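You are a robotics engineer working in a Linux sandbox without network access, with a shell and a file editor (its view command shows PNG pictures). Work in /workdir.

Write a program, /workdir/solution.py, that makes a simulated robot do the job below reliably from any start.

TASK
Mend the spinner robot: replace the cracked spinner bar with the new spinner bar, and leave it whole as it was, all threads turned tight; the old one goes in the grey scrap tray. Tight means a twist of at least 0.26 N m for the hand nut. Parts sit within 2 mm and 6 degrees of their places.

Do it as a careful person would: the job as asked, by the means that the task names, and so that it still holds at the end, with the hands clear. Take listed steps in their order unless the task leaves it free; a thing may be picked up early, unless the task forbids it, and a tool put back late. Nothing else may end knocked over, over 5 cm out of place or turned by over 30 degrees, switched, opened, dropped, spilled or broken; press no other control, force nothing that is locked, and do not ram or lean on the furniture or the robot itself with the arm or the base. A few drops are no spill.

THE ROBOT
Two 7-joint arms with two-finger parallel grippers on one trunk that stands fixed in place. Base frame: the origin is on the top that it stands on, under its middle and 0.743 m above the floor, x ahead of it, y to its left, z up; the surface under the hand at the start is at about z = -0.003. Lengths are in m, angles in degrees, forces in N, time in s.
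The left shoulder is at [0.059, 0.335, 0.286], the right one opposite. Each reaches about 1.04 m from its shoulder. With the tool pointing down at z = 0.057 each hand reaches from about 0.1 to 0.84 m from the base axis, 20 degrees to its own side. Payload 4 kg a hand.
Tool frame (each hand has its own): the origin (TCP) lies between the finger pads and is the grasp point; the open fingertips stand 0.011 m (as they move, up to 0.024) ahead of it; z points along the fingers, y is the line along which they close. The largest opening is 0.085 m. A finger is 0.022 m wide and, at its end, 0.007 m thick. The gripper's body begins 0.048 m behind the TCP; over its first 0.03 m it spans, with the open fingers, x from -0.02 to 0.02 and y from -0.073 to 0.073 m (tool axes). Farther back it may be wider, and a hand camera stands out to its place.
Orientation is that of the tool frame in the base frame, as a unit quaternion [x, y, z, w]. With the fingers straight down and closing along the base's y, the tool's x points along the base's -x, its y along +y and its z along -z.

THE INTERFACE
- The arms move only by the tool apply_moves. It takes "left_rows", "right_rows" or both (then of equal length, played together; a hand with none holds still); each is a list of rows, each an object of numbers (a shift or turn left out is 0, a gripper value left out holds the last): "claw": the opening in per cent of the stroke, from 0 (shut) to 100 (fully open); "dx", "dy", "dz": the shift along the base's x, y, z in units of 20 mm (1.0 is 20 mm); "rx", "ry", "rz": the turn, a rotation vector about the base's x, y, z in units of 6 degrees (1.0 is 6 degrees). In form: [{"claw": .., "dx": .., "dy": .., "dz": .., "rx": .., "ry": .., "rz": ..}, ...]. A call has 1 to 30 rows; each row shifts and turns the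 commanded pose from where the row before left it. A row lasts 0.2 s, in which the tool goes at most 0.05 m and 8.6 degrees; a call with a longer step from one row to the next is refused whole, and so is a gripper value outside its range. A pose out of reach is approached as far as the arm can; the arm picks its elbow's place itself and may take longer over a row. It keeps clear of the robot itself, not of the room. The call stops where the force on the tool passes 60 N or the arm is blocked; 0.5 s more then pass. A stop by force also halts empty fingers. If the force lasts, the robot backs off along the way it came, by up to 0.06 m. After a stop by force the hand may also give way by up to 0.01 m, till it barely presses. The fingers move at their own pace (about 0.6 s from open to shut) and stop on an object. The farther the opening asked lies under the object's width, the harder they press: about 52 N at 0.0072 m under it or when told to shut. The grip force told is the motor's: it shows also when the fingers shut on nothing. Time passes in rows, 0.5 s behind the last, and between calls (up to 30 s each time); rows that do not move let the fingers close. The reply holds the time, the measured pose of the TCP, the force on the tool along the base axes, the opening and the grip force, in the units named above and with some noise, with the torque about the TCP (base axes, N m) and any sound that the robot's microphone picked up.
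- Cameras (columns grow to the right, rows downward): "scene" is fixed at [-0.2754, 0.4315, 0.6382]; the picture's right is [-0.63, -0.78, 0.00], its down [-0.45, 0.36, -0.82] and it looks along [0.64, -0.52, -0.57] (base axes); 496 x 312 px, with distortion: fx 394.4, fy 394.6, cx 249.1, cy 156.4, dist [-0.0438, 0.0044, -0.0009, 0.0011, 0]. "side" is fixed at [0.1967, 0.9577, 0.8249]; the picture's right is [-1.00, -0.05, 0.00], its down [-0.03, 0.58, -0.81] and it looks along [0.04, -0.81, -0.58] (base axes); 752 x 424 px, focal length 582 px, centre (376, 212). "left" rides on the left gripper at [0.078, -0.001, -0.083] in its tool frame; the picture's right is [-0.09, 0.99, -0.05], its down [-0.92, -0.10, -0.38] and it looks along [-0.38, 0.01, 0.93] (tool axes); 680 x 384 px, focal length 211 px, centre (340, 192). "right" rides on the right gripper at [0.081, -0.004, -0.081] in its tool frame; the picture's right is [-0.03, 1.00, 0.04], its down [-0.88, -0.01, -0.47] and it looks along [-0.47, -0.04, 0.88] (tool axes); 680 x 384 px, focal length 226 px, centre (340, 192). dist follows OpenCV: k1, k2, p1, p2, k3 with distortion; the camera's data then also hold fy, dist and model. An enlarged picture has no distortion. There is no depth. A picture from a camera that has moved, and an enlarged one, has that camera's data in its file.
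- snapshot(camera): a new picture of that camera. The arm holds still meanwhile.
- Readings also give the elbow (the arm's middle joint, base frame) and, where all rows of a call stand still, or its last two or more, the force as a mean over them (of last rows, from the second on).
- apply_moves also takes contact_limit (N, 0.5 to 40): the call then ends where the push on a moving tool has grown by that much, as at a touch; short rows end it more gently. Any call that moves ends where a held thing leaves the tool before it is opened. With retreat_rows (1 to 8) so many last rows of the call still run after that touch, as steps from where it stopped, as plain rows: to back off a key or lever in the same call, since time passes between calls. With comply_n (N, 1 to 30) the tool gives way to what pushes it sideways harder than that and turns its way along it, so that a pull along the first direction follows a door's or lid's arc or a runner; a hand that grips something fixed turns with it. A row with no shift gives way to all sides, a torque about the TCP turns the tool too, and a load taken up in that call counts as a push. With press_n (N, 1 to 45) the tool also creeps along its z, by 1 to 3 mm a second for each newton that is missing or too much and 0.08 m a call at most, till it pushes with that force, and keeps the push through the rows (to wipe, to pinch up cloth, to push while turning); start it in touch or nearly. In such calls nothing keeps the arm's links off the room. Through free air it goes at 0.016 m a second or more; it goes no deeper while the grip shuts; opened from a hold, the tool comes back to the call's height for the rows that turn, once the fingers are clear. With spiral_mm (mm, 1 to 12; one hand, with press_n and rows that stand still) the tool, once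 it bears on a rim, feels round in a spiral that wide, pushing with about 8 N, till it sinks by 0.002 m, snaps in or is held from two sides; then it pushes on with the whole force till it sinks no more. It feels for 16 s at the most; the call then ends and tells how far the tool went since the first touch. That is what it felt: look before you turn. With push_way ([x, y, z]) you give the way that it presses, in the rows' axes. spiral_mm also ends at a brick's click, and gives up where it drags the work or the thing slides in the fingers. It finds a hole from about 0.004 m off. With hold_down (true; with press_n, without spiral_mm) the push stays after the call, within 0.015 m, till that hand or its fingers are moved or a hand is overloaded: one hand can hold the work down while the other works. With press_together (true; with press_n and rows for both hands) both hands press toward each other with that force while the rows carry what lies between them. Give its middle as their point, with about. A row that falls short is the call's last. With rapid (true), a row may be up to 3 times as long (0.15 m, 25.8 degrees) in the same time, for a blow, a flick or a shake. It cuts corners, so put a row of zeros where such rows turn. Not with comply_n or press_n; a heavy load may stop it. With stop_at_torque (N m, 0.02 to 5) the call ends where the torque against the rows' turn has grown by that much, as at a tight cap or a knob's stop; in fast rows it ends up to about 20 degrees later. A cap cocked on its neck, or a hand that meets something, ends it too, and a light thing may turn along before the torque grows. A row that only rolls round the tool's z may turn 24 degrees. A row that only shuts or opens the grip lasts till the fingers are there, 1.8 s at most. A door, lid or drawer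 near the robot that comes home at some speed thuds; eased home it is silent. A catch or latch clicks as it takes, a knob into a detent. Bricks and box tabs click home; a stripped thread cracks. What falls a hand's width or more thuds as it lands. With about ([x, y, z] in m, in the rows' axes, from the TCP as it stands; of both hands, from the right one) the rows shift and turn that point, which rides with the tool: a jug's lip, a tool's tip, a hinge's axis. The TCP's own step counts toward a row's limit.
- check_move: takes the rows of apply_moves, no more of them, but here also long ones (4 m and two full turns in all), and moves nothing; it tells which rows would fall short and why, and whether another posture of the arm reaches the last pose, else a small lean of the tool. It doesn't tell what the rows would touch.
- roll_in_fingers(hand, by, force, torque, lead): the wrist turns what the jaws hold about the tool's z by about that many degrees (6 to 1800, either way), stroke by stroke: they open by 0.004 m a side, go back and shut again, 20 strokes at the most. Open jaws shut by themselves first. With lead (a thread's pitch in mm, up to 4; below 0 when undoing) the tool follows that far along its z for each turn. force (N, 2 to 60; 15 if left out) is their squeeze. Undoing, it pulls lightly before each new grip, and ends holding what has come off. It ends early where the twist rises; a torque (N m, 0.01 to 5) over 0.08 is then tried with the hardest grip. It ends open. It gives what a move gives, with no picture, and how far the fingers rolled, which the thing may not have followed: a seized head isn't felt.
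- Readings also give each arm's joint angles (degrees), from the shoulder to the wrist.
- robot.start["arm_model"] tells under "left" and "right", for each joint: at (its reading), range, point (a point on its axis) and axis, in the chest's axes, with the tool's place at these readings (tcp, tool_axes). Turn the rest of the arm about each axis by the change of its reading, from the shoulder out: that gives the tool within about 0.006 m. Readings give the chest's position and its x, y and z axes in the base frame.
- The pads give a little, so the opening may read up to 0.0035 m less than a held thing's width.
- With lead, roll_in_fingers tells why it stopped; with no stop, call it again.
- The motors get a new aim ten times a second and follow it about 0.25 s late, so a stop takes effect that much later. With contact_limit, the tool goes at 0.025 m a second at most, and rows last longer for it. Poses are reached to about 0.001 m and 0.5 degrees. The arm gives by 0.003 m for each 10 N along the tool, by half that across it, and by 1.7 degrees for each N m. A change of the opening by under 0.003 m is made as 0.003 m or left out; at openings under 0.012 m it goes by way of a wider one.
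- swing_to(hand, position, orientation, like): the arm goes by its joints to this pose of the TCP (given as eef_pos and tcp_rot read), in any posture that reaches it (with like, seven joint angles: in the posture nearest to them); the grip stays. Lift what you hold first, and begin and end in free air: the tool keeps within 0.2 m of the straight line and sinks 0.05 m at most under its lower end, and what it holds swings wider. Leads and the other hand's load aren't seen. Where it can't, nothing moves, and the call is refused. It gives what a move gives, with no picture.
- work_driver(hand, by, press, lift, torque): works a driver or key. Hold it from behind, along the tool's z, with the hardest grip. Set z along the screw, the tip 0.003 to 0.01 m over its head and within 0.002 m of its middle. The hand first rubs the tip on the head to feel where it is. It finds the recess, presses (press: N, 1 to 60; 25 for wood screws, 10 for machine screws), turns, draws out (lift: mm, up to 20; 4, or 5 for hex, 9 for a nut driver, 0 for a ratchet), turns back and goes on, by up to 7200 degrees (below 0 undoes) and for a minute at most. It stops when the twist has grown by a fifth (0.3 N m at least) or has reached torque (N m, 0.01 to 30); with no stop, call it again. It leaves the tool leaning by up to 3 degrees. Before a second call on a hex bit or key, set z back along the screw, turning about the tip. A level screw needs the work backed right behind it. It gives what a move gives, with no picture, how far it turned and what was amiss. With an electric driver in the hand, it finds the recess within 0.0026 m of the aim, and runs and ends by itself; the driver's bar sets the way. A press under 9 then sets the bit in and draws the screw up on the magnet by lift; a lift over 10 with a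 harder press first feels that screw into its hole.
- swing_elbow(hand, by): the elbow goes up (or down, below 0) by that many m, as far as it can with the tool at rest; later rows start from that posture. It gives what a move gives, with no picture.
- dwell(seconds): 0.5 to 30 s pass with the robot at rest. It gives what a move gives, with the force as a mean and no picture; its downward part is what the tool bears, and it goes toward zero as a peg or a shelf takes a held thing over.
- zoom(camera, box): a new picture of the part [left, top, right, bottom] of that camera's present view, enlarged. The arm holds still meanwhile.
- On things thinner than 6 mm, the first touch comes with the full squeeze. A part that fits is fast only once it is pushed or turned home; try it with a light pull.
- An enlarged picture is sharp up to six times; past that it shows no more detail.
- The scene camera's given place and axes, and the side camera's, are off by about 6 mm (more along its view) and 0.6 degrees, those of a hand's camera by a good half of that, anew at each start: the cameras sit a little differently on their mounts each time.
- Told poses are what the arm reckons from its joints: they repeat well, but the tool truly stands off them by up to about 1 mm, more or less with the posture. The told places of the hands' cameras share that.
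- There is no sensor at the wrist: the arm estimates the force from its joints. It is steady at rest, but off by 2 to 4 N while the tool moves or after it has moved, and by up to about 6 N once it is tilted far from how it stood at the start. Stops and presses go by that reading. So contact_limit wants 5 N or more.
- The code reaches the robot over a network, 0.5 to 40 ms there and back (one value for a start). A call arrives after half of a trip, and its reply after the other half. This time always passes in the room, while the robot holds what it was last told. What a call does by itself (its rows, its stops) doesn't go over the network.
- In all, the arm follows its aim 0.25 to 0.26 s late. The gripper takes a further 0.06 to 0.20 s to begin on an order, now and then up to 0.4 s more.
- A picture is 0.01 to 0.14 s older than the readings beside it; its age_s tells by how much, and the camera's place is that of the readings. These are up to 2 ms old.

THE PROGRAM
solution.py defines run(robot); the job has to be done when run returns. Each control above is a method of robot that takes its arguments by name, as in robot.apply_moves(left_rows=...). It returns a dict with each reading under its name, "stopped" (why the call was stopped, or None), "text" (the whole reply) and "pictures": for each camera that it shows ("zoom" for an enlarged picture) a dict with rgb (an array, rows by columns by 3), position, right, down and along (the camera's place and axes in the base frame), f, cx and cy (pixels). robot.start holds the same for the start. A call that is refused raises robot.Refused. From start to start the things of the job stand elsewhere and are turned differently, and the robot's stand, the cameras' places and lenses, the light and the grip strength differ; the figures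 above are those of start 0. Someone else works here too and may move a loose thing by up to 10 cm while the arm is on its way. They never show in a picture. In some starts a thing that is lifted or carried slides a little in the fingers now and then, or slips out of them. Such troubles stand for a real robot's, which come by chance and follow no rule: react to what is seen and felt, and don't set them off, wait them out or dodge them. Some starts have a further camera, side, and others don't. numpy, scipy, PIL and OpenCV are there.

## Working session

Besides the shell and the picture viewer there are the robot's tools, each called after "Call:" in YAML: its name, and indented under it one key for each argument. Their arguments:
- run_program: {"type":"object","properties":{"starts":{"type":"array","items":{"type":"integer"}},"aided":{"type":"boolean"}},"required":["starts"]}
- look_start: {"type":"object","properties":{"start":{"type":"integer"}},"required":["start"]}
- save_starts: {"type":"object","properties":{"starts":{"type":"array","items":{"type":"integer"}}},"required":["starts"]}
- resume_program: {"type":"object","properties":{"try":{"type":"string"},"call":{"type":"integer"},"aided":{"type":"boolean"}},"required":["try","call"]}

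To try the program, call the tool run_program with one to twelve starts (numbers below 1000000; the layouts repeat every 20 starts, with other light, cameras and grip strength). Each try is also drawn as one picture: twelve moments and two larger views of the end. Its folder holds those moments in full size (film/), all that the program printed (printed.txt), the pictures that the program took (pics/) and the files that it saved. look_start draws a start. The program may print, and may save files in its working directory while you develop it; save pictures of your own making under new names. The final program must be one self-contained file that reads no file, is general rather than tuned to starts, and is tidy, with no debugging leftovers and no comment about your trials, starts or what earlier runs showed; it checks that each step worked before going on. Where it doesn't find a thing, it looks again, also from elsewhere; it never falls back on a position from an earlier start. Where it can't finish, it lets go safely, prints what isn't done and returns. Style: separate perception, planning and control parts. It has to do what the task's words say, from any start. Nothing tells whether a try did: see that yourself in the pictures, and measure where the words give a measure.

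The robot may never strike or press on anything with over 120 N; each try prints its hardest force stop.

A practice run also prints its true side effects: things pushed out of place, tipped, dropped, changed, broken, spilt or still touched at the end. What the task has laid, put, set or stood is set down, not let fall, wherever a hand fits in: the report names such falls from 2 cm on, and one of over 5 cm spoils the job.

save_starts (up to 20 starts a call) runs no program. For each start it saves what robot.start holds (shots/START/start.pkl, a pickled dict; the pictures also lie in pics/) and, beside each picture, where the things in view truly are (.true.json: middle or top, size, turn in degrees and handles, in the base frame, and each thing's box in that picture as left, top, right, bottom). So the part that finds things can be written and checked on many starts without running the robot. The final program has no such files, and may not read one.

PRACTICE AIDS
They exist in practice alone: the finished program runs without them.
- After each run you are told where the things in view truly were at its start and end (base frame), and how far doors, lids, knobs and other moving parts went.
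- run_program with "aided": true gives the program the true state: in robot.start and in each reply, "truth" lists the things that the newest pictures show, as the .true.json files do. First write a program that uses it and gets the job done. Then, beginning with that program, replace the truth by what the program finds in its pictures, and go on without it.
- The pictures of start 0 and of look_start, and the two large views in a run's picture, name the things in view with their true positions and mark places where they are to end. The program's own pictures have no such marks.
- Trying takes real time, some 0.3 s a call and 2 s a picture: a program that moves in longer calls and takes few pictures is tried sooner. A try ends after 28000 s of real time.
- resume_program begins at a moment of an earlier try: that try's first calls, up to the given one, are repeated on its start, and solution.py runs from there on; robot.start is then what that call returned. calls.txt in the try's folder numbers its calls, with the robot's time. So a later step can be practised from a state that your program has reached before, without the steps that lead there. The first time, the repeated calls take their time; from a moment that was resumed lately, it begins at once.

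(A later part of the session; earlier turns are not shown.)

```bash
cd /workdir; mkdir -p dev; cat > dev/truths.py <<'E'
import json,glob,pickle
for s in range(20):
    T={}
    for f in glob.glob(f'shots/{s}/pics/*.true.json'):
        for t in json.load(open(f))['things']: T[t['name']]=t
    d=pickle.load(open(f'shots/{s}/start.pkl','rb'))
    print('==',s,list(d['pictures']),d['left_eef_pos'],d['right_eef_pos'],d['pictures']['scene']['position'])
    for n,t in sorted(T.items()):
        print('  ',n,t.get('centre',t.get('top')),t['size'],t['yaw'],t.get('tilt'),t.get('foot_top_z'),t.get('handles',''))
E
python3 dev/truths.py
cat > dev/mont.py <<'E'
import sys,cv2,numpy as np
def mont(files,out,cols=3,w=None):
    ims=[cv2.imread(f) if isinstance(f,str) else f for f in files]
    w=w or ims[0].shape[1]
    ims=[cv2.resize(i,(w,int(i.shape[0]*w/i.shape[1])),interpolation=cv2.INTER_AREA) for i in ims]
    h=max(i.shape[0] for i in ims)
    rows=(len(ims)+cols-1)//cols
    M=np.zeros((rows*h,cols*w,3),np.uint8)
    for k,i in enumerate(ims):
        M[k//cols*h:k//cols*h+i.shape[0],k%cols*w:k%cols*w+w]=i
    cv2.imwrite(out,M)
if __name__=='__main__':
    mont(sys.argv[4:],sys.argv[1],int(sys.argv[2]),int(sys.argv[3]))
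E
python3 dev/mont.py dev/m_scene.png 4 496 $(for s in $(seq 0 19); do echo shots/$s/pics/000_scene.png; done)
python3 dev/mont.py dev/m_left.png 3 640 $(for s in $(seq 0 11); do echo shots/$s/pics/000_left.png; done)

```

```text
== 0 ['scene', 'right', 'left', 'side'] [0.4212, 0.1847, 0.3119] [0.486, -0.2433, 0.2664] [-0.2754  0.4315  0.6382]
   clamp collar [0.361, 0.006, 0.073] [0.029, 0.029, 0.012] -48.0 0 [0.067, 0.079] 
   cracked spinner bar [0.361, 0.006, 0.063] [0.143, 0.031, 0.015] -48.0 0 [0.056, 0.071] 
   grease tin [0.637, -0.481, 0.014] [0.06, 0.06, 0.035] -69.0 0 [-0.003, 0.032] 
   grey scrap tray [0.362, -0.211, 0.009] [0.208, 0.089] 73.0 None None 
   hand nut [0.361, 0.006, 0.086] [0.037, 0.032, 0.014] -48.0 0 [0.079, 0.093] 
   new spinner bar [0.223, 0.175, 0.011] [0.143, 0.031, 0.015] -124.0 8 [-0.003, 0.025] 
   scrap tray [0.362, -0.211, 0.018] [0.215, 0.095, 0.025] 73.0 0 [0.005, 0.03] 
   shaft cap [0.361, 0.006, 0.104] [0.017, 0.017, 0.017] -48.0 0 [0.095, 0.113] 
   spinner robot [0.357, 0.003, 0.055] [0.143, 0.125, 0.098] -48.0 0 [0.005, 0.104] 
   spinner robot leaflet [0.614, -0.001, 0.129] [0.42, 0.193, 0.265] -88.0 0 [-0.003, 0.262] 
   spinner work board [0.345, -0.017, 0.001] [0.616, 0.241, 0.009] -95.0 0 [-0.003, 0.005] 
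== 1 ['scene', 'right', 'left', 'side'] [0.4222, 0.1824, 0.3406] [0.5264, -0.2822, 0.2735] [-0.0186 -0.5528  0.7474]
== 2 ['scene', 'right', 'left', 'side'] [0.4026, 0.2218, 0.3557] [0.4387, -0.1379, 0.3353] [-0.0393  0.4958  0.7505]
   clamp collar [0.355, 0.021, 0.07] [0.028, 0.028, 0.011] -94.0 0 [0.064, 0.075] 
   cracked spinner bar [0.355, 0.021, 0.06] [0.14, 0.03, 0.015] -94.0 0 [0.053, 0.068] 
   grey scrap tray [0.323, -0.166, 0.008] [0.184, 0.088] 84.0 None None 
   hand nut [0.355, 0.021, 0.082] [0.036, 0.031, 0.014] -94.0 0 [0.075, 0.09] 
   new spinner bar [0.248, 0.187, 0.011] [0.14, 0.03, 0.015] -89.0 0 [0.004, 0.019] 
   scrap tray [0.323, -0.166, 0.017] [0.189, 0.094, 0.026] 84.0 0 [0.004, 0.03] 
   shaft cap [0.355, 0.021, 0.1] [0.017, 0.017, 0.017] -94.0 0 [0.092, 0.109] 
   spinner robot [0.35, 0.022, 0.052] [0.14, 0.123, 0.096] -94.0 0 [0.004, 0.1] 
   spinner robot leaflet [0.572, -0.026, 0.127] [0.42, 0.193, 0.265] -91.0 0 [-0.005, 0.26] 
   spinner work board [0.3, 0.028, -0.001] [0.636, 0.256, 0.009] -98.0 0 [-0.005, 0.004] 
== 3 ['scene', 'right', 'left', 'side'] [0.4547, 0.0708, 0.3809] [0.4536, -0.3001, 0.2965] [-0.0563 -0.5769  0.7855]
   clamp collar [0.313, -0.053, 0.077] [0.029, 0.029, 0.012] -69.0 0 [0.071, 0.083] 
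   cracked spinner bar [0.313, -0.053, 0.067] [0.145, 0.031, 0.016] -69.0 0 [0.059, 0.075] 
   grease tin [0.57, -0.551, 0.018] [0.057, 0.057, 0.037] -131.0 0 [0.0, 0.036] 
   grey scrap tray [0.368, -0.281, 0.012] [0.197, 0.078] -96.0 None None 
   hand nut [0.313, -0.053, 0.09] [0.037, 0.032, 0.015] -69.0 0 [0.083, 0.098] 
   new spinner bar [0.291, 0.209, 0.016] [0.145, 0.031, 0.016] -3.0 0 [0.008, 0.024] 
   scrap tray [0.368, -0.281, 0.022] [0.203, 0.084, 0.027] -96.0 0 [0.008, 0.035] 
   shaft cap [0.313, -0.053, 0.109] [0.018, 0.018, 0.018] -69.0 0 [0.1, 0.117] 
   spinner robot [0.308, -0.055, 0.058] [0.145, 0.128, 0.1] -69.0 0 [0.008, 0.108] 
   spinner robot leaflet [0.585, -0.099, 0.132] [0.42, 0.193, 0.265] -93.0 0 [0.0, 0.265] 
   spinner work board [0.311, -0.062, 0.004] [0.654, 0.255, 0.009] -92.0 0 [0.0, 0.008] 
== 4 ['scene', 'right', 'left', 'side'] [0.3603, 0.1068, 0.3529] [0.5184, -0.3387, 0.2876] [0.4496 0.7872 1.0105]
   clamp collar [0.353, -0.049, 0.07] [0.03, 0.03, 0.012] -117.0 0 [0.064, 0.076] 
   cracked spinner bar [0.353, -0.049, 0.06] [0.148, 0.032, 0.016] -117.0 0 [0.052, 0.068] 
   grease tin [0.684, -0.557, 0.009] [0.057, 0.057, 0.036] -122.0 0 [-0.009, 0.028] 
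   grey scrap tray [0.387, -0.245, 0.004] [0.183, 0.085] 97.0 None None 
   hand nut [0.353, -0.049, 0.083] [0.038, 0.033, 0.015] -117.0 0 [0.075, 0.09] 
   new spinner bar [0.337, 0.209, 0.008] [0.148, 0.032, 0.016] 145.0 0 [0.0, 0.016] 
   scrap tray [0.387, -0.245, 0.013] [0.189, 0.091, 0.028] 97.0 0 [0.0, 0.027] 
   shaft cap [0.353, -0.049, 0.102] [0.018, 0.018, 0.018] -117.0 0 [0.093, 0.111] 
   spinner robot [0.348, -0.047, 0.051] [0.148, 0.13, 0.102] -117.0 0 [0.0, 0.102] 
   spinner robot leaflet [0.627, -0.116, 0.124] [0.42, 0.193, 0.265] -89.0 0 [-0.009, 0.256] 
   spinner work board [0.337, -0.043, -0.005] [0.638, 0.255, 0.008] -94.0 0 [-0.009, 0.0] 
== 5 ['scene', 'right', 'left', 'side'] [0.4069, 0.2136, 0.2883] [0.4896, -0.2357, 0.2672] [0.0324 0.6825 0.5851]
   clamp collar [0.269, 0.001, 0.072] [0.029, 0.029, 0.012] -78.0 0 [0.066, 0.078] 
   cracked spinner bar [0.269, 0.001, 0.062] [0.143, 0.031, 0.015] -78.0 0 [0.055, 0.07] 
   grease tin [0.648, -0.453, 0.014] [0.058, 0.058, 0.037] -30.0 0 [-0.004, 0.033] 
   grey scrap tray [0.353, -0.214, 0.008] [0.201, 0.085] 101.0 None None 
   hand nut [0.269, 0.001, 0.085] [0.037, 0.032, 0.015] -78.0 0 [0.078, 0.092] 
   insulating tape roll [0.604, 0.478, 0.005] [0.067, 0.063, 0.019] -117.0 0 [-0.004, 0.015] 
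   new spinner bar [0.183, 0.199, 0.012] [0.143, 0.031, 0.015] 58.0 0 [0.004, 0.02] 
   scrap tray [0.353, -0.214, 0.017] [0.207, 0.091, 0.025] 101.0 0 [0.004, 0.029] 
   shaft cap [0.269, 0.001, 0.103] [0.017, 0.017, 0.017] -78.0 0 [0.094, 0.112] 
   spinner robot [0.264, 0.0, 0.054] [0.143, 0.126, 0.099] -78.0 0 [0.004, 0.103] 
   spinner robot leaflet [0.578, 0.006, 0.128] [0.42, 0.193, 0.265] -91.0 0 [-0.004, 0.261] 
   spinner work board [0.303, -0.009, 0.0] [0.626, 0.251, 0.009] -88.0 0 [-0.004, 0.004] 
== 6 ['scene', 'right', 'left', 'side'] [0.459, 0.0218, 0.3793] [0.5418, -0.4307, 0.2829] [-0.1563  0.3947  0.7228]
   battery charger [0.621, -0.675, 0.016] [0.102, 0.066, 0.036] -46.0 0 [-0.002, 0.034] 
   clamp collar [0.295, -0.095, 0.076] [0.03, 0.03, 0.012] -78.0 0 [0.07, 0.082] 
   cracked spinner bar [0.295, -0.095, 0.066] [0.146, 0.032, 0.016] -78.0 0 [0.058, 0.074] 
   grease tin [0.647, -0.503, 0.016] [0.065, 0.065, 0.036] 72.0 180 [-0.002, 0.034] 
   grey scrap tray [0.382, -0.279, 0.011] [0.209, 0.088] -83.0 None None 
   hand nut [0.295, -0.095, 0.089] [0.038, 0.033, 0.015] -78.0 0 [0.082, 0.097] 
   new spinner bar [0.21, 0.114, 0.015] [0.146, 0.032, 0.016] -163.0 0 [0.007, 0.023] 
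   scrap tray [0.382, -0.279, 0.02] [0.216, 0.094, 0.027] -83.0 0 [0.007, 0.033] 
   shaft cap [0.295, -0.095, 0.108] [0.018, 0.018, 0.018] -78.0 0 [0.099, 0.117] 
   spinner robot [0.29, -0.096, 0.057] [0.146, 0.128, 0.101] -78.0 0 [0.007, 0.108] 
   spinner robot leaflet [0.598, -0.149, 0.131] [0.42, 0.193, 0.265] -86.0 0 [-0.002, 0.263] 
   spinner work board [0.305, -0.08, 0.002] [0.64, 0.252, 0.009] -88.0 0 [-0.002, 0.007] 
== 7 ['scene', 'right', 'left', 'side'] [0.4162, 0.3494, 0.3454] [0.3754, 0.0243, 0.3591] [0.6172 0.4529 0.8545]
   clamp collar [0.36, 0.141, 0.075] [0.029, 0.029, 0.012] -92.0 0 [0.069, 0.081] 
   cracked spinner bar [0.36, 0.141, 0.065] [0.143, 0.031, 0.015] -92.0 0 [0.057, 0.073] 
   grey scrap tray [0.352, -0.11, 0.012] [0.185, 0.086] 83.0 None None 
   hand nut [0.36, 0.141, 0.088] [0.037, 0.032, 0.014] -92.0 0 [0.081, 0.095] 
   insulating tape roll [0.673, 0.486, 0.008] [0.067, 0.064, 0.019] -43.0 0 [-0.001, 0.017] 
   new spinner bar [0.364, 0.377, 0.015] [0.143, 0.031, 0.015] 178.0 0 [0.007, 0.023] 
   scrap tray [0.352, -0.11, 0.021] [0.191, 0.092, 0.027] 83.0 0 [0.007, 0.034] 
   shaft cap [0.36, 0.141, 0.106] [0.017, 0.017, 0.017] -92.0 0 [0.097, 0.114] 
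   spinner robot [0.355, 0.142, 0.057] [0.143, 0.125, 0.098] -92.0 0 [0.007, 0.106] 
   spinner robot leaflet [0.6, 0.025, 0.131] [0.42, 0.193, 0.265] -89.0 0 [-0.001, 0.264] 
   spinner work board [0.32, 0.114, 0.003] [0.638, 0.255, 0.009] -97.0 0 [-0.001, 0.007] 
== 8 ['scene', 'right', 'left', 'side'] [0.4151, 0.1968, 0.333] [0.4998, -0.213, 0.3024] [-0.0692 -0.4387  0.7518]
   clamp collar [0.373, 0.029, 0.073] [0.029, 0.029, 0.012] -89.0 0 [0.068, 0.079] 
   cracked spinner bar [0.373, 0.029, 0.064] [0.144, 0.031, 0.016] -89.0 0 [0.056, 0.071] 
   grease tin [0.653, -0.485, 0.014] [0.058, 0.058, 0.034] -92.0 0 [-0.003, 0.031] 
   grey scrap tray [0.383, -0.176, 0.009] [0.185, 0.087] 79.0 None None 
   hand nut [0.373, 0.029, 0.086] [0.037, 0.032, 0.015] -89.0 0 [0.079, 0.094] 
   insulating tape roll [0.651, 0.43, 0.028] [0.066, 0.063, 0.019] -118.0 90 [-0.003, 0.059] 
   new spinner bar [0.355, 0.206, 0.013] [0.144, 0.031, 0.016] -126.0 0 [0.005, 0.021] 
   scrap tray [0.383, -0.176, 0.018] [0.191, 0.094, 0.026] 79.0 0 [0.005, 0.031] 
   shaft cap [0.373, 0.029, 0.105] [0.017, 0.017, 0.017] -89.0 0 [0.096, 0.113] 
   spinner robot [0.368, 0.029, 0.055] [0.144, 0.126, 0.099] -89.0 0 [0.005, 0.104] 
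   spinner robot leaflet [0.61, -0.086, 0.129] [0.42, 0.193, 0.265] -92.0 0 [-0.003, 0.262] 
   spinner work board [0.346, 0.015, 0.001] [0.631, 0.246, 0.009] -88.0 0 [-0.003, 0.005] 
== 9 ['scene', 'right', 'left', 'side'] [0.432, 0.1575, 0.3629] [0.4738, -0.2652, 0.3053] [0.3241 0.633  0.6737]
   clamp collar [0.378, -0.004, 0.07] [0.03, 0.03, 0.012] -86.0 0 [0.064, 0.076] 
   cracked spinner bar [0.378, -0.004, 0.06] [0.148, 0.032, 0.016] -86.0 0 [0.052, 0.068] 
   grease tin [0.629, -0.523, 0.01] [0.065, 0.065, 0.036] -62.0 0 [-0.008, 0.028] 
   grey scrap tray [0.396, -0.237, 0.004] [0.182, 0.088] -98.0 None None 
   hand nut [0.378, -0.004, 0.083] [0.038, 0.033, 0.015] -86.0 0 [0.076, 0.091] 
   new spinner bar [0.233, 0.202, 0.008] [0.148, 0.032, 0.016] 13.0 0 [0.0, 0.016] 
   scrap tray [0.396, -0.237, 0.014] [0.188, 0.094, 0.028] -98.0 0 [0.0, 0.028] 
   shaft cap [0.378, -0.004, 0.102] [0.018, 0.018, 0.018] -86.0 0 [0.093, 0.111] 
   spinner robot [0.373, -0.004, 0.051] [0.148, 0.13, 0.102] -86.0 0 [0.0, 0.102] 
   spinner robot leaflet [0.622, 0.014, 0.124] [0.42, 0.193, 0.265] -89.0 0 [-0.008, 0.257] 
   spinner work board [0.352, -0.03, -0.004] [0.631, 0.259, 0.009] -92.0 0 [-0.008, 0.0] 
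== 10 ['scene', 'right', 'left', 'side'] [0.4192, 0.5275, 0.3596] [0.376, 0.0157, 0.3188] [-0.0138  0.6913  0.8624]
   clamp collar [0.387, 0.223, 0.066] [0.028, 0.028, 0.011] -107.0 0 [0.061, 0.072] 
   cracked spinner bar [0.387, 0.223, 0.057] [0.137, 0.03, 0.015] -107.0 0 [0.05, 0.065] 
   grey scrap tray [0.396, -0.042, 0.006] [0.205, 0.082] 78.0 None None 
   hand nut [0.387, 0.223, 0.079] [0.035, 0.03, 0.014] -107.0 0 [0.072, 0.086] 
   masking tape roll [0.589, 0.701, 0.005] [0.1, 0.095, 0.024] -142.0 0 [-0.007, 0.017] 
   new spinner bar [0.265, 0.25, 0.009] [0.137, 0.03, 0.015] -91.0 0 [0.002, 0.017] 
   scrap tray [0.396, -0.042, 0.015] [0.211, 0.088, 0.027] 78.0 0 [0.002, 0.029] 
   shaft cap [0.387, 0.223, 0.096] [0.017, 0.017, 0.017] -107.0 0 [0.088, 0.104] 
   spinner robot [0.383, 0.224, 0.049] [0.137, 0.12, 0.094] -107.0 0 [0.002, 0.096] 
   spinner robot leaflet [0.592, 0.14, 0.126] [0.42, 0.193, 0.265] -91.0 0 [-0.007, 0.259] 
   spinner work board [0.348, 0.144, -0.002] [0.656, 0.255, 0.009] -90.0 0 [-0.007, 0.002] 
== 11 ['scene', 'right', 'left', 'side'] [0.4712, 0.4339, 0.3402] [0.368, -0.0771, 0.3497] [-0.1639 -0.394   0.7107]
   clamp collar [0.373, 0.107, 0.072] [0.029, 0.029, 0.011] -78.0 0 [0.066, 0.077] 
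   cracked spinner bar [0.373, 0.107, 0.062] [0.142, 0.031, 0.015] -78.0 0 [0.054, 0.07] 
   grey scrap tray [0.399, -0.102, 0.009] [0.196, 0.088] 79.0 None None 
   hand nut [0.373, 0.107, 0.084] [0.036, 0.031, 0.014] -78.0 0 [0.077, 0.092] 
   insulating tape roll [0.702, 0.619, 0.006] [0.061, 0.058, 0.019] -64.0 0 [-0.004, 0.015] 
   new spinner bar [0.307, 0.32, 0.012] [0.142, 0.031, 0.015] 47.0 0 [0.005, 0.02] 
   scrap tray [0.399, -0.102, 0.018] [0.202, 0.094, 0.027] 79.0 0 [0.005, 0.032] 
   shaft cap [0.373, 0.107, 0.102] [0.017, 0.017, 0.017] -78.0 0 [0.094, 0.111] 
   spinner robot [0.369, 0.106, 0.053] [0.142, 0.124, 0.098] -78.0 0 [0.005, 0.102] 
   spinner robot leaflet [0.612, 0.074, 0.129] [0.42, 0.193, 0.265] -99.0 0 [-0.004, 0.261] 
   spinner work board [0.357, 0.094, 0.0] [0.646, 0.242, 0.009] -94.0 0 [-0.004, 0.005] 
== 12 ['scene', 'right', 'left', 'side'] [0.4091, 0.3579, 0.2848] [0.3721, -0.057, 0.327] [0.0158 0.6037 0.7648]
== 13 ['scene', 'right', 'left', 'side'] [0.4756, 0.2633, 0.3412] [0.4378, -0.1397, 0.2706] [-0.0119  0.478   0.8873]
   clamp collar [0.36, 0.004, 0.07] [0.03, 0.03, 0.012] -76.0 0 [0.064, 0.075] 
   cracked spinner bar [0.36, 0.004, 0.06] [0.147, 0.032, 0.016] -76.0 0 [0.052, 0.068] 
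   grey scrap tray [0.378, -0.24, 0.004] [0.206, 0.088] 90.0 None None 
   hand nut [0.36, 0.004, 0.083] [0.038, 0.033, 0.015] -76.0 0 [0.075, 0.09] 
   insulating tape roll [0.615, 0.427, 0.0] [0.063, 0.06, 0.018] -46.0 0 [-0.009, 0.009] 
   masking tape roll [0.563, 0.536, 0.002] [0.096, 0.092, 0.022] -141.0 0 [-0.009, 0.013] 
   new spinner bar [0.204, 0.235, 0.008] [0.147, 0.032, 0.016] 80.0 0 [0.0, 0.016] 
   scrap tray [0.378, -0.24, 0.014] [0.212, 0.095, 0.028] 90.0 0 [0.0, 0.028] 
   shaft cap [0.36, 0.004, 0.101] [0.018, 0.018, 0.018] -76.0 0 [0.092, 0.11] 
   spinner robot [0.355, 0.003, 0.051] [0.147, 0.129, 0.101] -76.0 0 [0.0, 0.101] 
   spinner robot leaflet [0.549, -0.111, 0.124] [0.42, 0.193, 0.265] -92.0 0 [-0.009, 0.257] 
   spinner work board [0.316, -0.045, -0.004] [0.634, 0.246, 0.009] -92.0 0 [-0.009, 0.0] 
== 14 ['scene', 'right', 'left', 'side'] [0.4386, 0.1386, 0.3027] [0.4912, -0.2348, 0.2872] [0.1266 0.6958 0.5915]
   clamp collar [0.303, -0.012, 0.064] [0.028, 0.028, 0.011] -82.0 0 [0.059, 0.07] 
   cracked spinner bar [0.303, -0.012, 0.055] [0.139, 0.03, 0.015] -82.0 0 [0.047, 0.062] 
   grease tin [0.615, -0.557, 0.007] [0.059, 0.059, 0.034] -37.0 0 [-0.01, 0.024] 
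   grey scrap tray [0.362, -0.205, 0.002] [0.201, 0.084] 108.0 None None 
   hand nut [0.303, -0.012, 0.077] [0.036, 0.031, 0.014] -82.0 0 [0.07, 0.084] 
   new spinner bar [0.322, 0.226, 0.006] [0.139, 0.03, 0.015] 29.0 0 [-0.001, 0.014] 
   scrap tray [0.362, -0.205, 0.011] [0.207, 0.09, 0.024] 108.0 0 [-0.001, 0.023] 
   shaft cap [0.303, -0.012, 0.095] [0.017, 0.017, 0.017] -82.0 0 [0.086, 0.103] 
   spinner robot [0.299, -0.013, 0.046] [0.139, 0.122, 0.096] -82.0 0 [-0.001, 0.094] 
   spinner robot leaflet [0.596, 0.012, 0.123] [0.42, 0.193, 0.265] -94.0 0 [-0.01, 0.255] 
   spinner work board [0.326, -0.004, -0.006] [0.615, 0.24, 0.008] -91.0 0 [-0.01, -0.001] 
== 15 ['scene', 'right', 'left', 'side'] [0.538, 0.4134, 0.2707] [0.3743, -0.0352, 0.345] [0.1203 0.8115 0.6717]
   clamp collar [0.4, 0.091, 0.07] [0.029, 0.029, 0.012] -91.0 0 [0.064, 0.076] 
   cracked spinner bar [0.4, 0.091, 0.06] [0.143, 0.031, 0.015] -91.0 0 [0.053, 0.068] 
   grey scrap tray [0.393, -0.144, 0.007] [0.187, 0.086] 86.0 None None 
   hand nut [0.4, 0.091, 0.083] [0.037, 0.032, 0.014] -91.0 0 [0.076, 0.09] 
   insulating tape roll [0.687, 0.534, 0.003] [0.062, 0.059, 0.019] -139.0 0 [-0.006, 0.013] 
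   masking tape roll [0.667, 0.642, 0.006] [0.1, 0.095, 0.023] -50.0 0 [-0.006, 0.017] 
   new spinner bar [0.31, 0.356, 0.01] [0.143, 0.031, 0.015] 12.0 0 [0.003, 0.018] 
   scrap tray [0.393, -0.144, 0.016] [0.193, 0.092, 0.026] 86.0 0 [0.003, 0.029] 
   shaft cap [0.4, 0.091, 0.101] [0.017, 0.017, 0.017] -91.0 0 [0.092, 0.11] 
   spinner robot [0.396, 0.091, 0.052] [0.143, 0.125, 0.098] -91.0 0 [0.003, 0.101] 
   spinner robot leaflet [0.614, 0.028, 0.127] [0.42, 0.193, 0.265] -97.0 0 [-0.006, 0.259] 
   spinner work board [0.344, 0.074, -0.002] [0.654, 0.251, 0.009] -95.0 0 [-0.006, 0.003] 
== 16 ['scene', 'right', 'left', 'side'] [0.4564, 0.2955, 0.3274] [0.4526, -0.0798, 0.3488] [ 0.473  -0.4978  0.8117]
   clamp collar [0.333, 0.085, 0.072] [0.03, 0.03, 0.012] -121.0 0 [0.066, 0.078] 
   cracked spinner bar [0.333, 0.085, 0.062] [0.147, 0.032, 0.016] -121.0 0 [0.054, 0.07] 
   grey scrap tray [0.362, -0.162, 0.006] [0.193, 0.087] 104.0 None None 
   hand nut [0.333, 0.085, 0.085] [0.038, 0.033, 0.015] -121.0 0 [0.078, 0.093] 
   insulating tape roll [0.65, 0.432, 0.003] [0.062, 0.059, 0.019] -94.0 0 [-0.006, 0.013] 
   new spinner bar [0.25, 0.282, 0.01] [0.147, 0.032, 0.016] -103.0 0 [0.003, 0.018] 
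   scrap tray [0.362, -0.162, 0.015] [0.199, 0.093, 0.026] 104.0 0 [0.003, 0.028] 
   shaft cap [0.333, 0.085, 0.104] [0.018, 0.018, 0.018] -121.0 0 [0.095, 0.113] 
   spinner robot [0.329, 0.087, 0.053] [0.147, 0.129, 0.101] -121.0 0 [0.003, 0.104] 
   spinner robot leaflet [0.596, -0.083, 0.126] [0.42, 0.193, 0.265] -97.0 0 [-0.006, 0.259] 
   spinner work board [0.323, 0.029, -0.002] [0.638, 0.25, 0.009] -94.0 0 [-0.006, 0.003] 
== 17 ['scene', 'right', 'left', 'side'] [0.4395, 0.135, 0.3494] [0.4613, -0.288, 0.291] [ 0.0057 -0.5512  0.8182]
   clamp collar [0.366, -0.028, 0.074] [0.03, 0.03, 0.012] -77.0 0 [0.068, 0.08] 
   cracked spinner bar [0.366, -0.028, 0.064] [0.146, 0.032, 0.016] -77.0 0 [0.057, 0.072] 
   grey scrap tray [0.442, -0.255, 0.01] [0.183, 0.079] 103.0 None None 
   hand nut [0.366, -0.028, 0.088] [0.038, 0.032, 0.015] -77.0 0 [0.08, 0.095] 
   new spinner bar [0.306, 0.223, 0.013] [0.146, 0.032, 0.016] -6.0 0 [0.005, 0.021] 
   scrap tray [0.442, -0.255, 0.019] [0.189, 0.084, 0.028] 103.0 0 [0.005, 0.033] 
   shaft cap [0.366, -0.028, 0.106] [0.018, 0.018, 0.018] -77.0 0 [0.097, 0.115] 
   spinner robot [0.362, -0.029, 0.056] [0.146, 0.128, 0.101] -77.0 0 [0.005, 0.106] 
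   spinner robot leaflet [0.622, -0.065, 0.129] [0.42, 0.193, 0.265] -87.0 0 [-0.004, 0.262] 
   spinner work board [0.358, -0.057, 0.001] [0.658, 0.257, 0.009] -87.0 0 [-0.004, 0.005] 
== 18 ['scene', 'right', 'left', 'side'] [0.3633, 0.0993, 0.372] [0.4545, -0.2982, 0.3098] [0.1292 0.6529 0.6773]
   clamp collar [0.31, -0.028, 0.077] [0.029, 0.029, 0.012] -70.0 0 [0.071, 0.083] 
   cracked spinner bar [0.31, -0.028, 0.067] [0.145, 0.031, 0.016] -70.0 0 [0.059, 0.075] 
   grease tin [0.65, -0.504, 0.017] [0.06, 0.06, 0.035] 134.0 180 [0.0, 0.034] 
   grey scrap tray [0.378, -0.272, 0.012] [0.196, 0.083] 97.0 None None 
   hand nut [0.31, -0.028, 0.09] [0.037, 0.032, 0.015] -70.0 0 [0.083, 0.098] 
   new spinner bar [0.265, 0.198, 0.016] [0.145, 0.031, 0.016] 92.0 0 [0.008, 0.024] 
   scrap tray [0.378, -0.272, 0.021] [0.202, 0.089, 0.025] 97.0 0 [0.008, 0.033] 
   shaft cap [0.31, -0.028, 0.109] [0.018, 0.018, 0.018] -70.0 0 [0.1, 0.117] 
   spinner robot [0.305, -0.029, 0.058] [0.145, 0.128, 0.1] -70.0 0 [0.008, 0.109] 
   spinner robot leaflet [0.599, -0.065, 0.132] [0.42, 0.193, 0.265] -92.0 0 [0.0, 0.265] 
   spinner work board [0.328, -0.053, 0.004] [0.64, 0.251, 0.009] -87.0 0 [0.0, 0.008] 
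== 19 ['scene', 'right', 'left', 'side'] [0.4166, 0.3495, 0.3573] [0.4531, -0.0813, 0.3384] [0.1547 0.7855 0.6037]
   clamp collar [0.318, 0.07, 0.072] [0.029, 0.029, 0.012] -124.0 0 [0.066, 0.078] 
   cracked spinner bar [0.318, 0.07, 0.062] [0.142, 0.031, 0.015] -124.0 0 [0.054, 0.07] 
   grey scrap tray [0.343, -0.162, 0.008] [0.197, 0.082] -86.0 None None 
   hand nut [0.318, 0.07, 0.085] [0.037, 0.032, 0.014] -124.0 0 [0.077, 0.092] 
   insulating tape roll [0.643, 0.465, 0.023] [0.058, 0.055, 0.018] -110.0 90 [-0.004, 0.051] 
   masking tape roll [0.587, 0.593, 0.044] [0.102, 0.097, 0.023] -131.0 90 [-0.004, 0.093] 
   new spinner bar [0.284, 0.255, 0.012] [0.142, 0.031, 0.015] -4.0 0 [0.004, 0.02] 
   scrap tray [0.343, -0.162, 0.017] [0.203, 0.088, 0.025] -86.0 0 [0.004, 0.029] 
   shaft cap [0.318, 0.07, 0.103] [0.017, 0.017, 0.017] -124.0 0 [0.094, 0.111] 
   spinner robot [0.314, 0.073, 0.053] [0.142, 0.125, 0.098] -124.0 0 [0.004, 0.103] 
   spinner robot leaflet [0.563, -0.027, 0.129] [0.42, 0.193, 0.265] -92.0 0 [-0.004, 0.261] 
   spinner work board [0.304, 0.02, 0.0] [0.616, 0.243, 0.008] -93.0 0 [-0.004, 0.004] 
```

View /workdir/dev/m_scene.png

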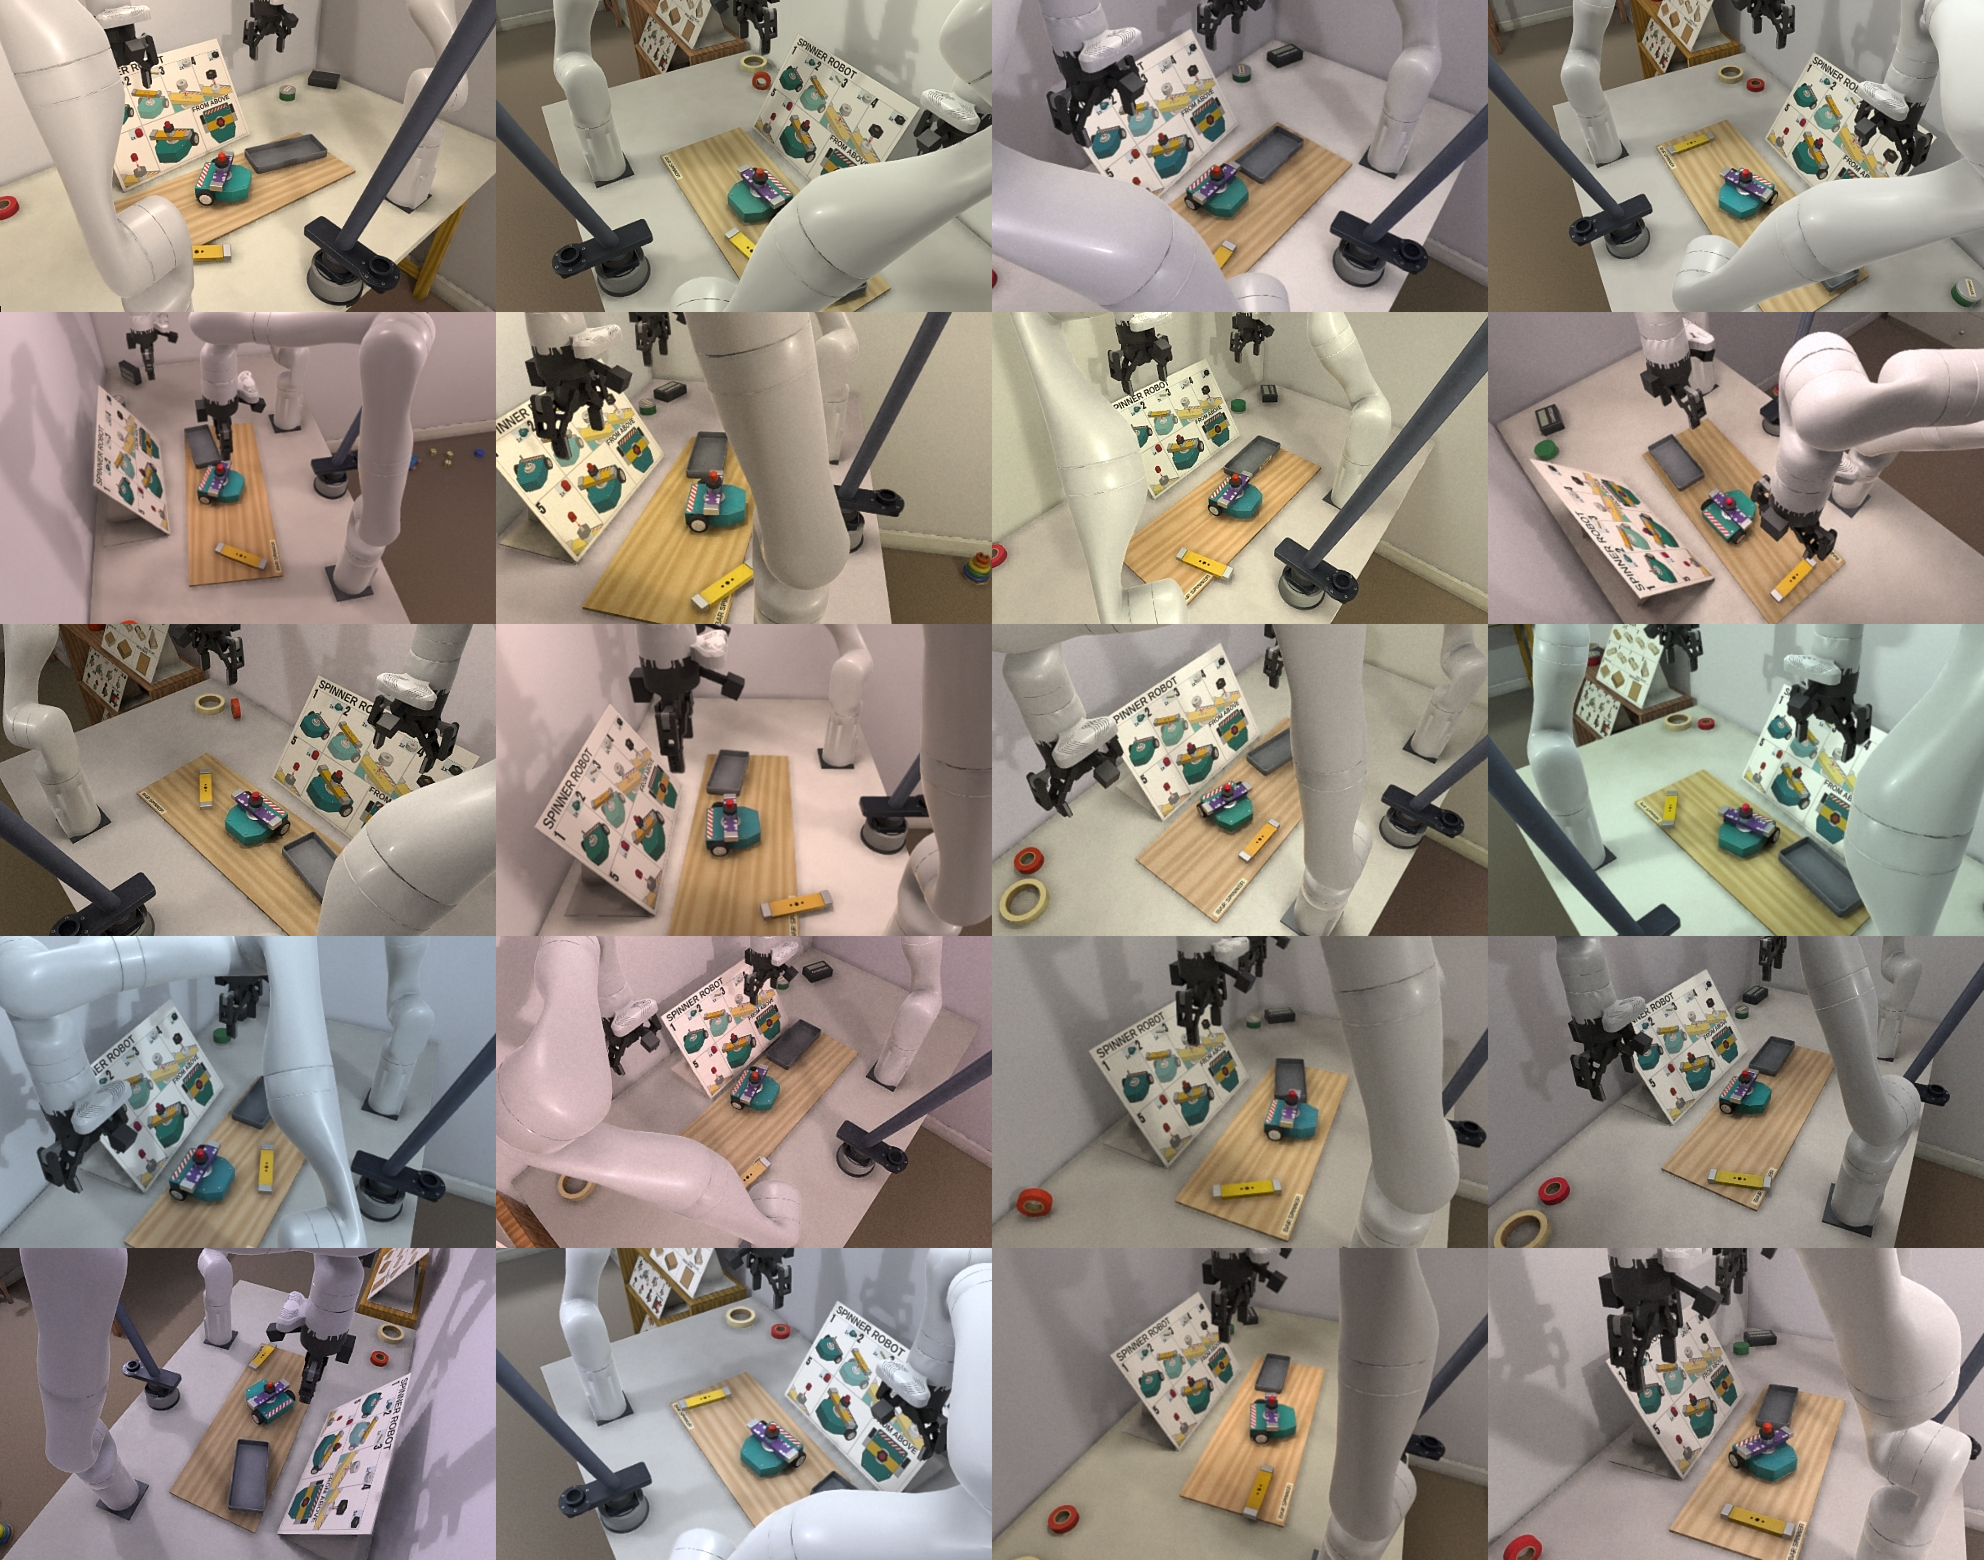

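```bash
cd /workdir; cat > dev/lib0.py <<'E'
import numpy as np, cv2, pickle, time
from scipy.spatial.transform import Rotation as Rot
def down(yaw=0.0):
    return Rot.from_euler('z',yaw,degrees=True)*Rot.from_quat([0,1,0,0])
class B:
    def __init__(s,robot):
        s.r=robot; s.last=robot.start; s.n=0
    def pos(s,h): return np.array(s.last[h+'_eef_pos'])
    def rot(s,h): return Rot.from_quat(s.last[h+'_tcp_rot'])
    def call(s,name,**k):
        r=getattr(s.r,name)(**k)
        if 'left_eef_pos' in r: s.last=r
        return r
    def rows(s,h,p=None,R=None,claw=None,step=0.03,ang=8):
        d=np.zeros(3) if p is None else np.array(p)-s.pos(h)
        w=np.zeros(3) if R is None else (R*s.rot(h).inv()).as_rotvec(degrees=True)
        n=int(max(1,np.ceil(np.linalg.norm(d)/step),np.ceil(np.linalg.norm(w)/ang)))
        row=dict(zip(('dx','dy','dz','rx','ry','rz'),map(float,list(d/n/0.02)+list(w/n/6))))
        if claw is not None: row['claw']=claw
        return [row]*n
    def go(s,h,p=None,R=None,claw=None,step=0.03,ang=8,**k):
        rows=s.rows(h,p,R,claw,step,ang)
        while rows:
            r=s.call('apply_moves',**{h+'_rows':rows[:30]},**k); rows=rows[30:]
            if r['stopped']: print('STOP',r['stopped']); break
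        return r
    def st(s,h,tag=''):
        l=s.last
        print(tag,h,'t',l['t'],l[h+'_eef_pos'],np.round((s.rot(h)*down().inv()).as_rotvec(degrees=True),2),'F',l[h+'_contact_force'],'T',l[h+'_ft_torque'],'gap',l[h+'_finger_gap'],l[h+'_grip_force'],'J',l[h+'_joint angles'],l['stopped'])
    def snap(s,c):
        return s.call('snapshot',camera=c)['pictures'][c]
    def zoomat(s,c,P,half,pic=None):
        pic=pic or s.snap(c)
        v=np.array(P)-pic['position']; z=v@pic['along']
        u=pic['cx']+pic['f']*(v@pic['right'])/z; w=pic['cy']+pic['f']*(v@pic['down'])/z
        hh=pic['f']*half/z
        H,W=pic['rgb'].shape[:2]
        box=[u-hh*W/H,w-hh,u+hh*W/H,w+hh]
        r=s.call('zoom',camera=c,box=[float(max(0,box[0])),float(max(0,box[1])),float(min(W,box[2])),float(min(H,box[3]))])
        z=r['pictures']['zoom']
        print('zoom',np.round(box,1),{a:(b if a!='rgb' else b.shape) for a,b in z.items()})
        return z
E
cat dev/lib0.py > solution.py; cat >> solution.py <<'E'
def run(robot):
    b=B(robot)
    T={t['name']:t for t in robot.start['truth']}
    print(robot.start['truth'])
    c=np.array(T['shaft cap']['centre'])
    r=b.go('left',[0.33,0.0,0.30],Rot.from_euler('y',-35,degrees=True)*down())
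    print(r['text']); print(r.keys(), r['pictures'].keys())
    L=np.array(T['spinner robot leaflet']['centre'])
    pic=b.snap('left')
    b.zoomat('left',L,0.17,pic)
    for dy in (-0.1,0.1):
        for dz in (-0.06,0.05):
            b.zoomat('left',L+[dz*0.7,dy,dz],0.075,pic)
    r=b.go('left',c+[-0.07,0,0.07],Rot.from_euler('y',-25,degrees=True)*down())
    b.st('left')
    pic=b.snap('left')
    b.zoomat('left',c-[0,0,0.04],0.07,pic)
    b.zoomat('left',c-[0,0,0.02],0.03,pic)
    r=b.go('left',c+[0.03,0,0.06],down())
    b.st('left')
    pic=b.snap('left')
    b.zoomat('left',c-[0,0,0.04],0.07,pic)
    b.zoomat('left',c-[0,0,0.02],0.03,pic)
    n=np.array(T['new spinner bar']['centre'])
    b.go('left',n+[0.03,0,0.15],down())
    b.go('left',n+[0.03,0,0.08],down(-34))
    b.st('left')
    pic=b.snap('left')
    b.zoomat('left',n,0.05,pic)
    b.zoomat('left',n,0.02,pic)
E
```

```text
(no output)
```

Call:
run_program:
  starts: [0]
  aided: true

```text
start 0: the program ran to its end; ended at 9 s after 20 calls; force stops 0; side effects: none; picture: runs/002_start0/film.png
truly, at the start (base frame, m): spinner robot middle [0.357, 0.003, 0.055], turned -48.0 degrees; new spinner bar middle [0.223, 0.175, 0.011], turned -124.0 degrees; clamp collar middle [0.361, 0.006, 0.073], turned -48.0 degrees; hand nut middle [0.361, 0.006, 0.086], turned -48.0 degrees; shaft cap middle [0.361, 0.006, 0.104], turned -48.0 degrees; cracked spinner bar middle [0.361, 0.006, 0.063], turned -48.0 degrees; grey scrap tray top [0.362, -0.211, 0.009], turned 73.0 degrees; scrap tray middle [0.362, -0.211, 0.018], turned 73.0 degrees; spinner robot leaflet middle [0.614, -0.001, 0.129], turned -88.0 degrees; spinner work board middle [0.345, -0.017, 0.001], turned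 -95.0 degrees; grease tin middle [0.637, -0.481, 0.014], turned -69.0 degrees
truly, at the end (base frame, m): spinner robot middle [0.357, 0.003, 0.055], turned -48.0 degrees; new spinner bar middle [0.223, 0.175, 0.011], turned -124.0 degrees; clamp collar middle [0.361, 0.006, 0.073], turned -48.0 degrees; hand nut middle [0.361, 0.006, 0.086], turned -48.0 degrees; shaft cap middle [0.361, 0.006, 0.104], turned -48.0 degrees; cracked spinner bar middle [0.361, 0.006, 0.063], turned -48.0 degrees; grey scrap tray top [0.362, -0.211, 0.009], turned 73.0 degrees; spinner work board middle [0.345, -0.017, 0.001], turned -95.0 degrees; scrap tray middle [0.362, -0.211, 0.018], turned 73.0 degrees; spinner robot leaflet middle [0.614, -0.001, 0.129], turned -88.0 degrees; grease tin middle [0.637, -0.481, 0.014], turned -69.0 degrees
, 3)}
zoom [326.7 204.4 454.1 276.3] {'position': array([ 0.2185, -0.0011,  0.3229]), 'right': array([0.0448, 0.9949, 0.0908]), 'down': array([ 0.5379, -0.1006,  0.837 ]), 'along': array([ 0.8418,  0.0113, -0.5397]), 'f': 1128.5, 'cx': 71.0, 'cy': -66.1, 'age_s': 0.106, 'rgb': (384, 680, 3)}
 left t 3.7 [0.2901, 0.0056, 0.1736] [  0.   -24.96   0.12] F [-1.8, 1.2, -1.1] T [-0.12, -0.1, -0.15] gap 0.0853 0.0 J [50.3, 20.4, -28.6, 119.3, 48.8, 47.9, 67.5] None
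zoom [226.8 135.7 452.3 263.1] {'position': array([0.1845, 0.0048, 0.2154]), 'right': array([0.0575, 0.9953, 0.0779]), 'down': array([ 0.6746, -0.0963,  0.7319]), 'along': array([ 0.7359,  0.0105, -0.677 ]), 'f': 637.3, 'cx': 341.4, 'cy': 169.7, 'age_s': 0.106, 'rgb': (384, 680, 3)}
zoom [289.7 185.  392.4 243. ] {'position': array([0.1845, 0.0048, 0.2154]), 'right': array([0.0575, 0.9953, 0.078 ]), 'down': array([ 0.6747, -0.0964,  0.7318]), 'along': array([ 0.7358,  0.0105, -0.6771]), 'f': 1399.8, 'cx': 333.0, 'cy': 46.3, 'age_s': 0.092, 'rgb': (384, 680, 3)}
 left t 5.1 [0.392, 0.0056, 0.1648] [-0.34  0.34 -0.34] F [0.0, 1.7, -0.1] T [-0.33, 0.11, 0.02] gap 0.0853 0.0 J [15.1, 37.6, -46.3, 94.2, 29.7, 61.2, 110.1] None
zoom [197.2  84.5 475.7 241.7] {'position': array([0.3143, 0.006 , 0.2481]), 'right': array([0.093 , 0.9948, 0.0409]), 'down': array([ 0.9223, -0.1015,  0.373 ]), 'along': array([ 0.3752,  0.0031, -0.927 ]), 'f': 516.2, 'cx': 348.7, 'cy': 262.6, 'age_s': 0.088, 'rgb': (384, 680, 3)}
zoom [270.9 131.9 403.3 206.6] {'position': array([0.3144, 0.006 , 0.248 ]), 'right': array([0.0927, 0.9949, 0.0413]), 'down': array([ 0.9222, -0.1014,  0.3732]), 'along': array([ 0.3754,  0.0036, -0.9269]), 'f': 1085.9, 'cx': 354.9, 'cy': 308.8, 'age_s': 0.108, 'rgb': (384, 680, 3)}
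 left t 8.8 [0.253, 0.1747, 0.091] [  0.12   0.46 -33.83] F [0.4, 1.8, -0.7] T [-0.31, 0.07, 0.11] gap 0.0853 0.0 J [-2.3, 26.8, -53.0, 137.9, 41.6, 32.7, 129.4] None
zoom [207.8 117.3 426.3 240.7] {'position': array([0.1881, 0.2171, 0.1747]), 'right': array([0.6259, 0.7785, 0.0465]), 'down': array([ 0.7132, -0.5955,  0.37  ]), 'along': array([ 0.3158, -0.1984, -0.9279]), 'f': 657.9, 'cx': 411.4, 'cy': 232.5, 'age_s': 0.102, 'rgb': (384, 680, 3)}
zoom [273.3 154.3 360.8 203.7] {'position': array([0.1879, 0.2171, 0.1748]), 'right': array([0.6257, 0.7787, 0.0467]), 'down': array([ 0.7132, -0.5954,  0.3701]), 'along': array([ 0.316 , -0.1982, -0.9278]), 'f': 1643.1, 'cx': 518.4, 'cy': 293.0, 'age_s': 0.098, 'rgb': (384, 680, 3)}
```

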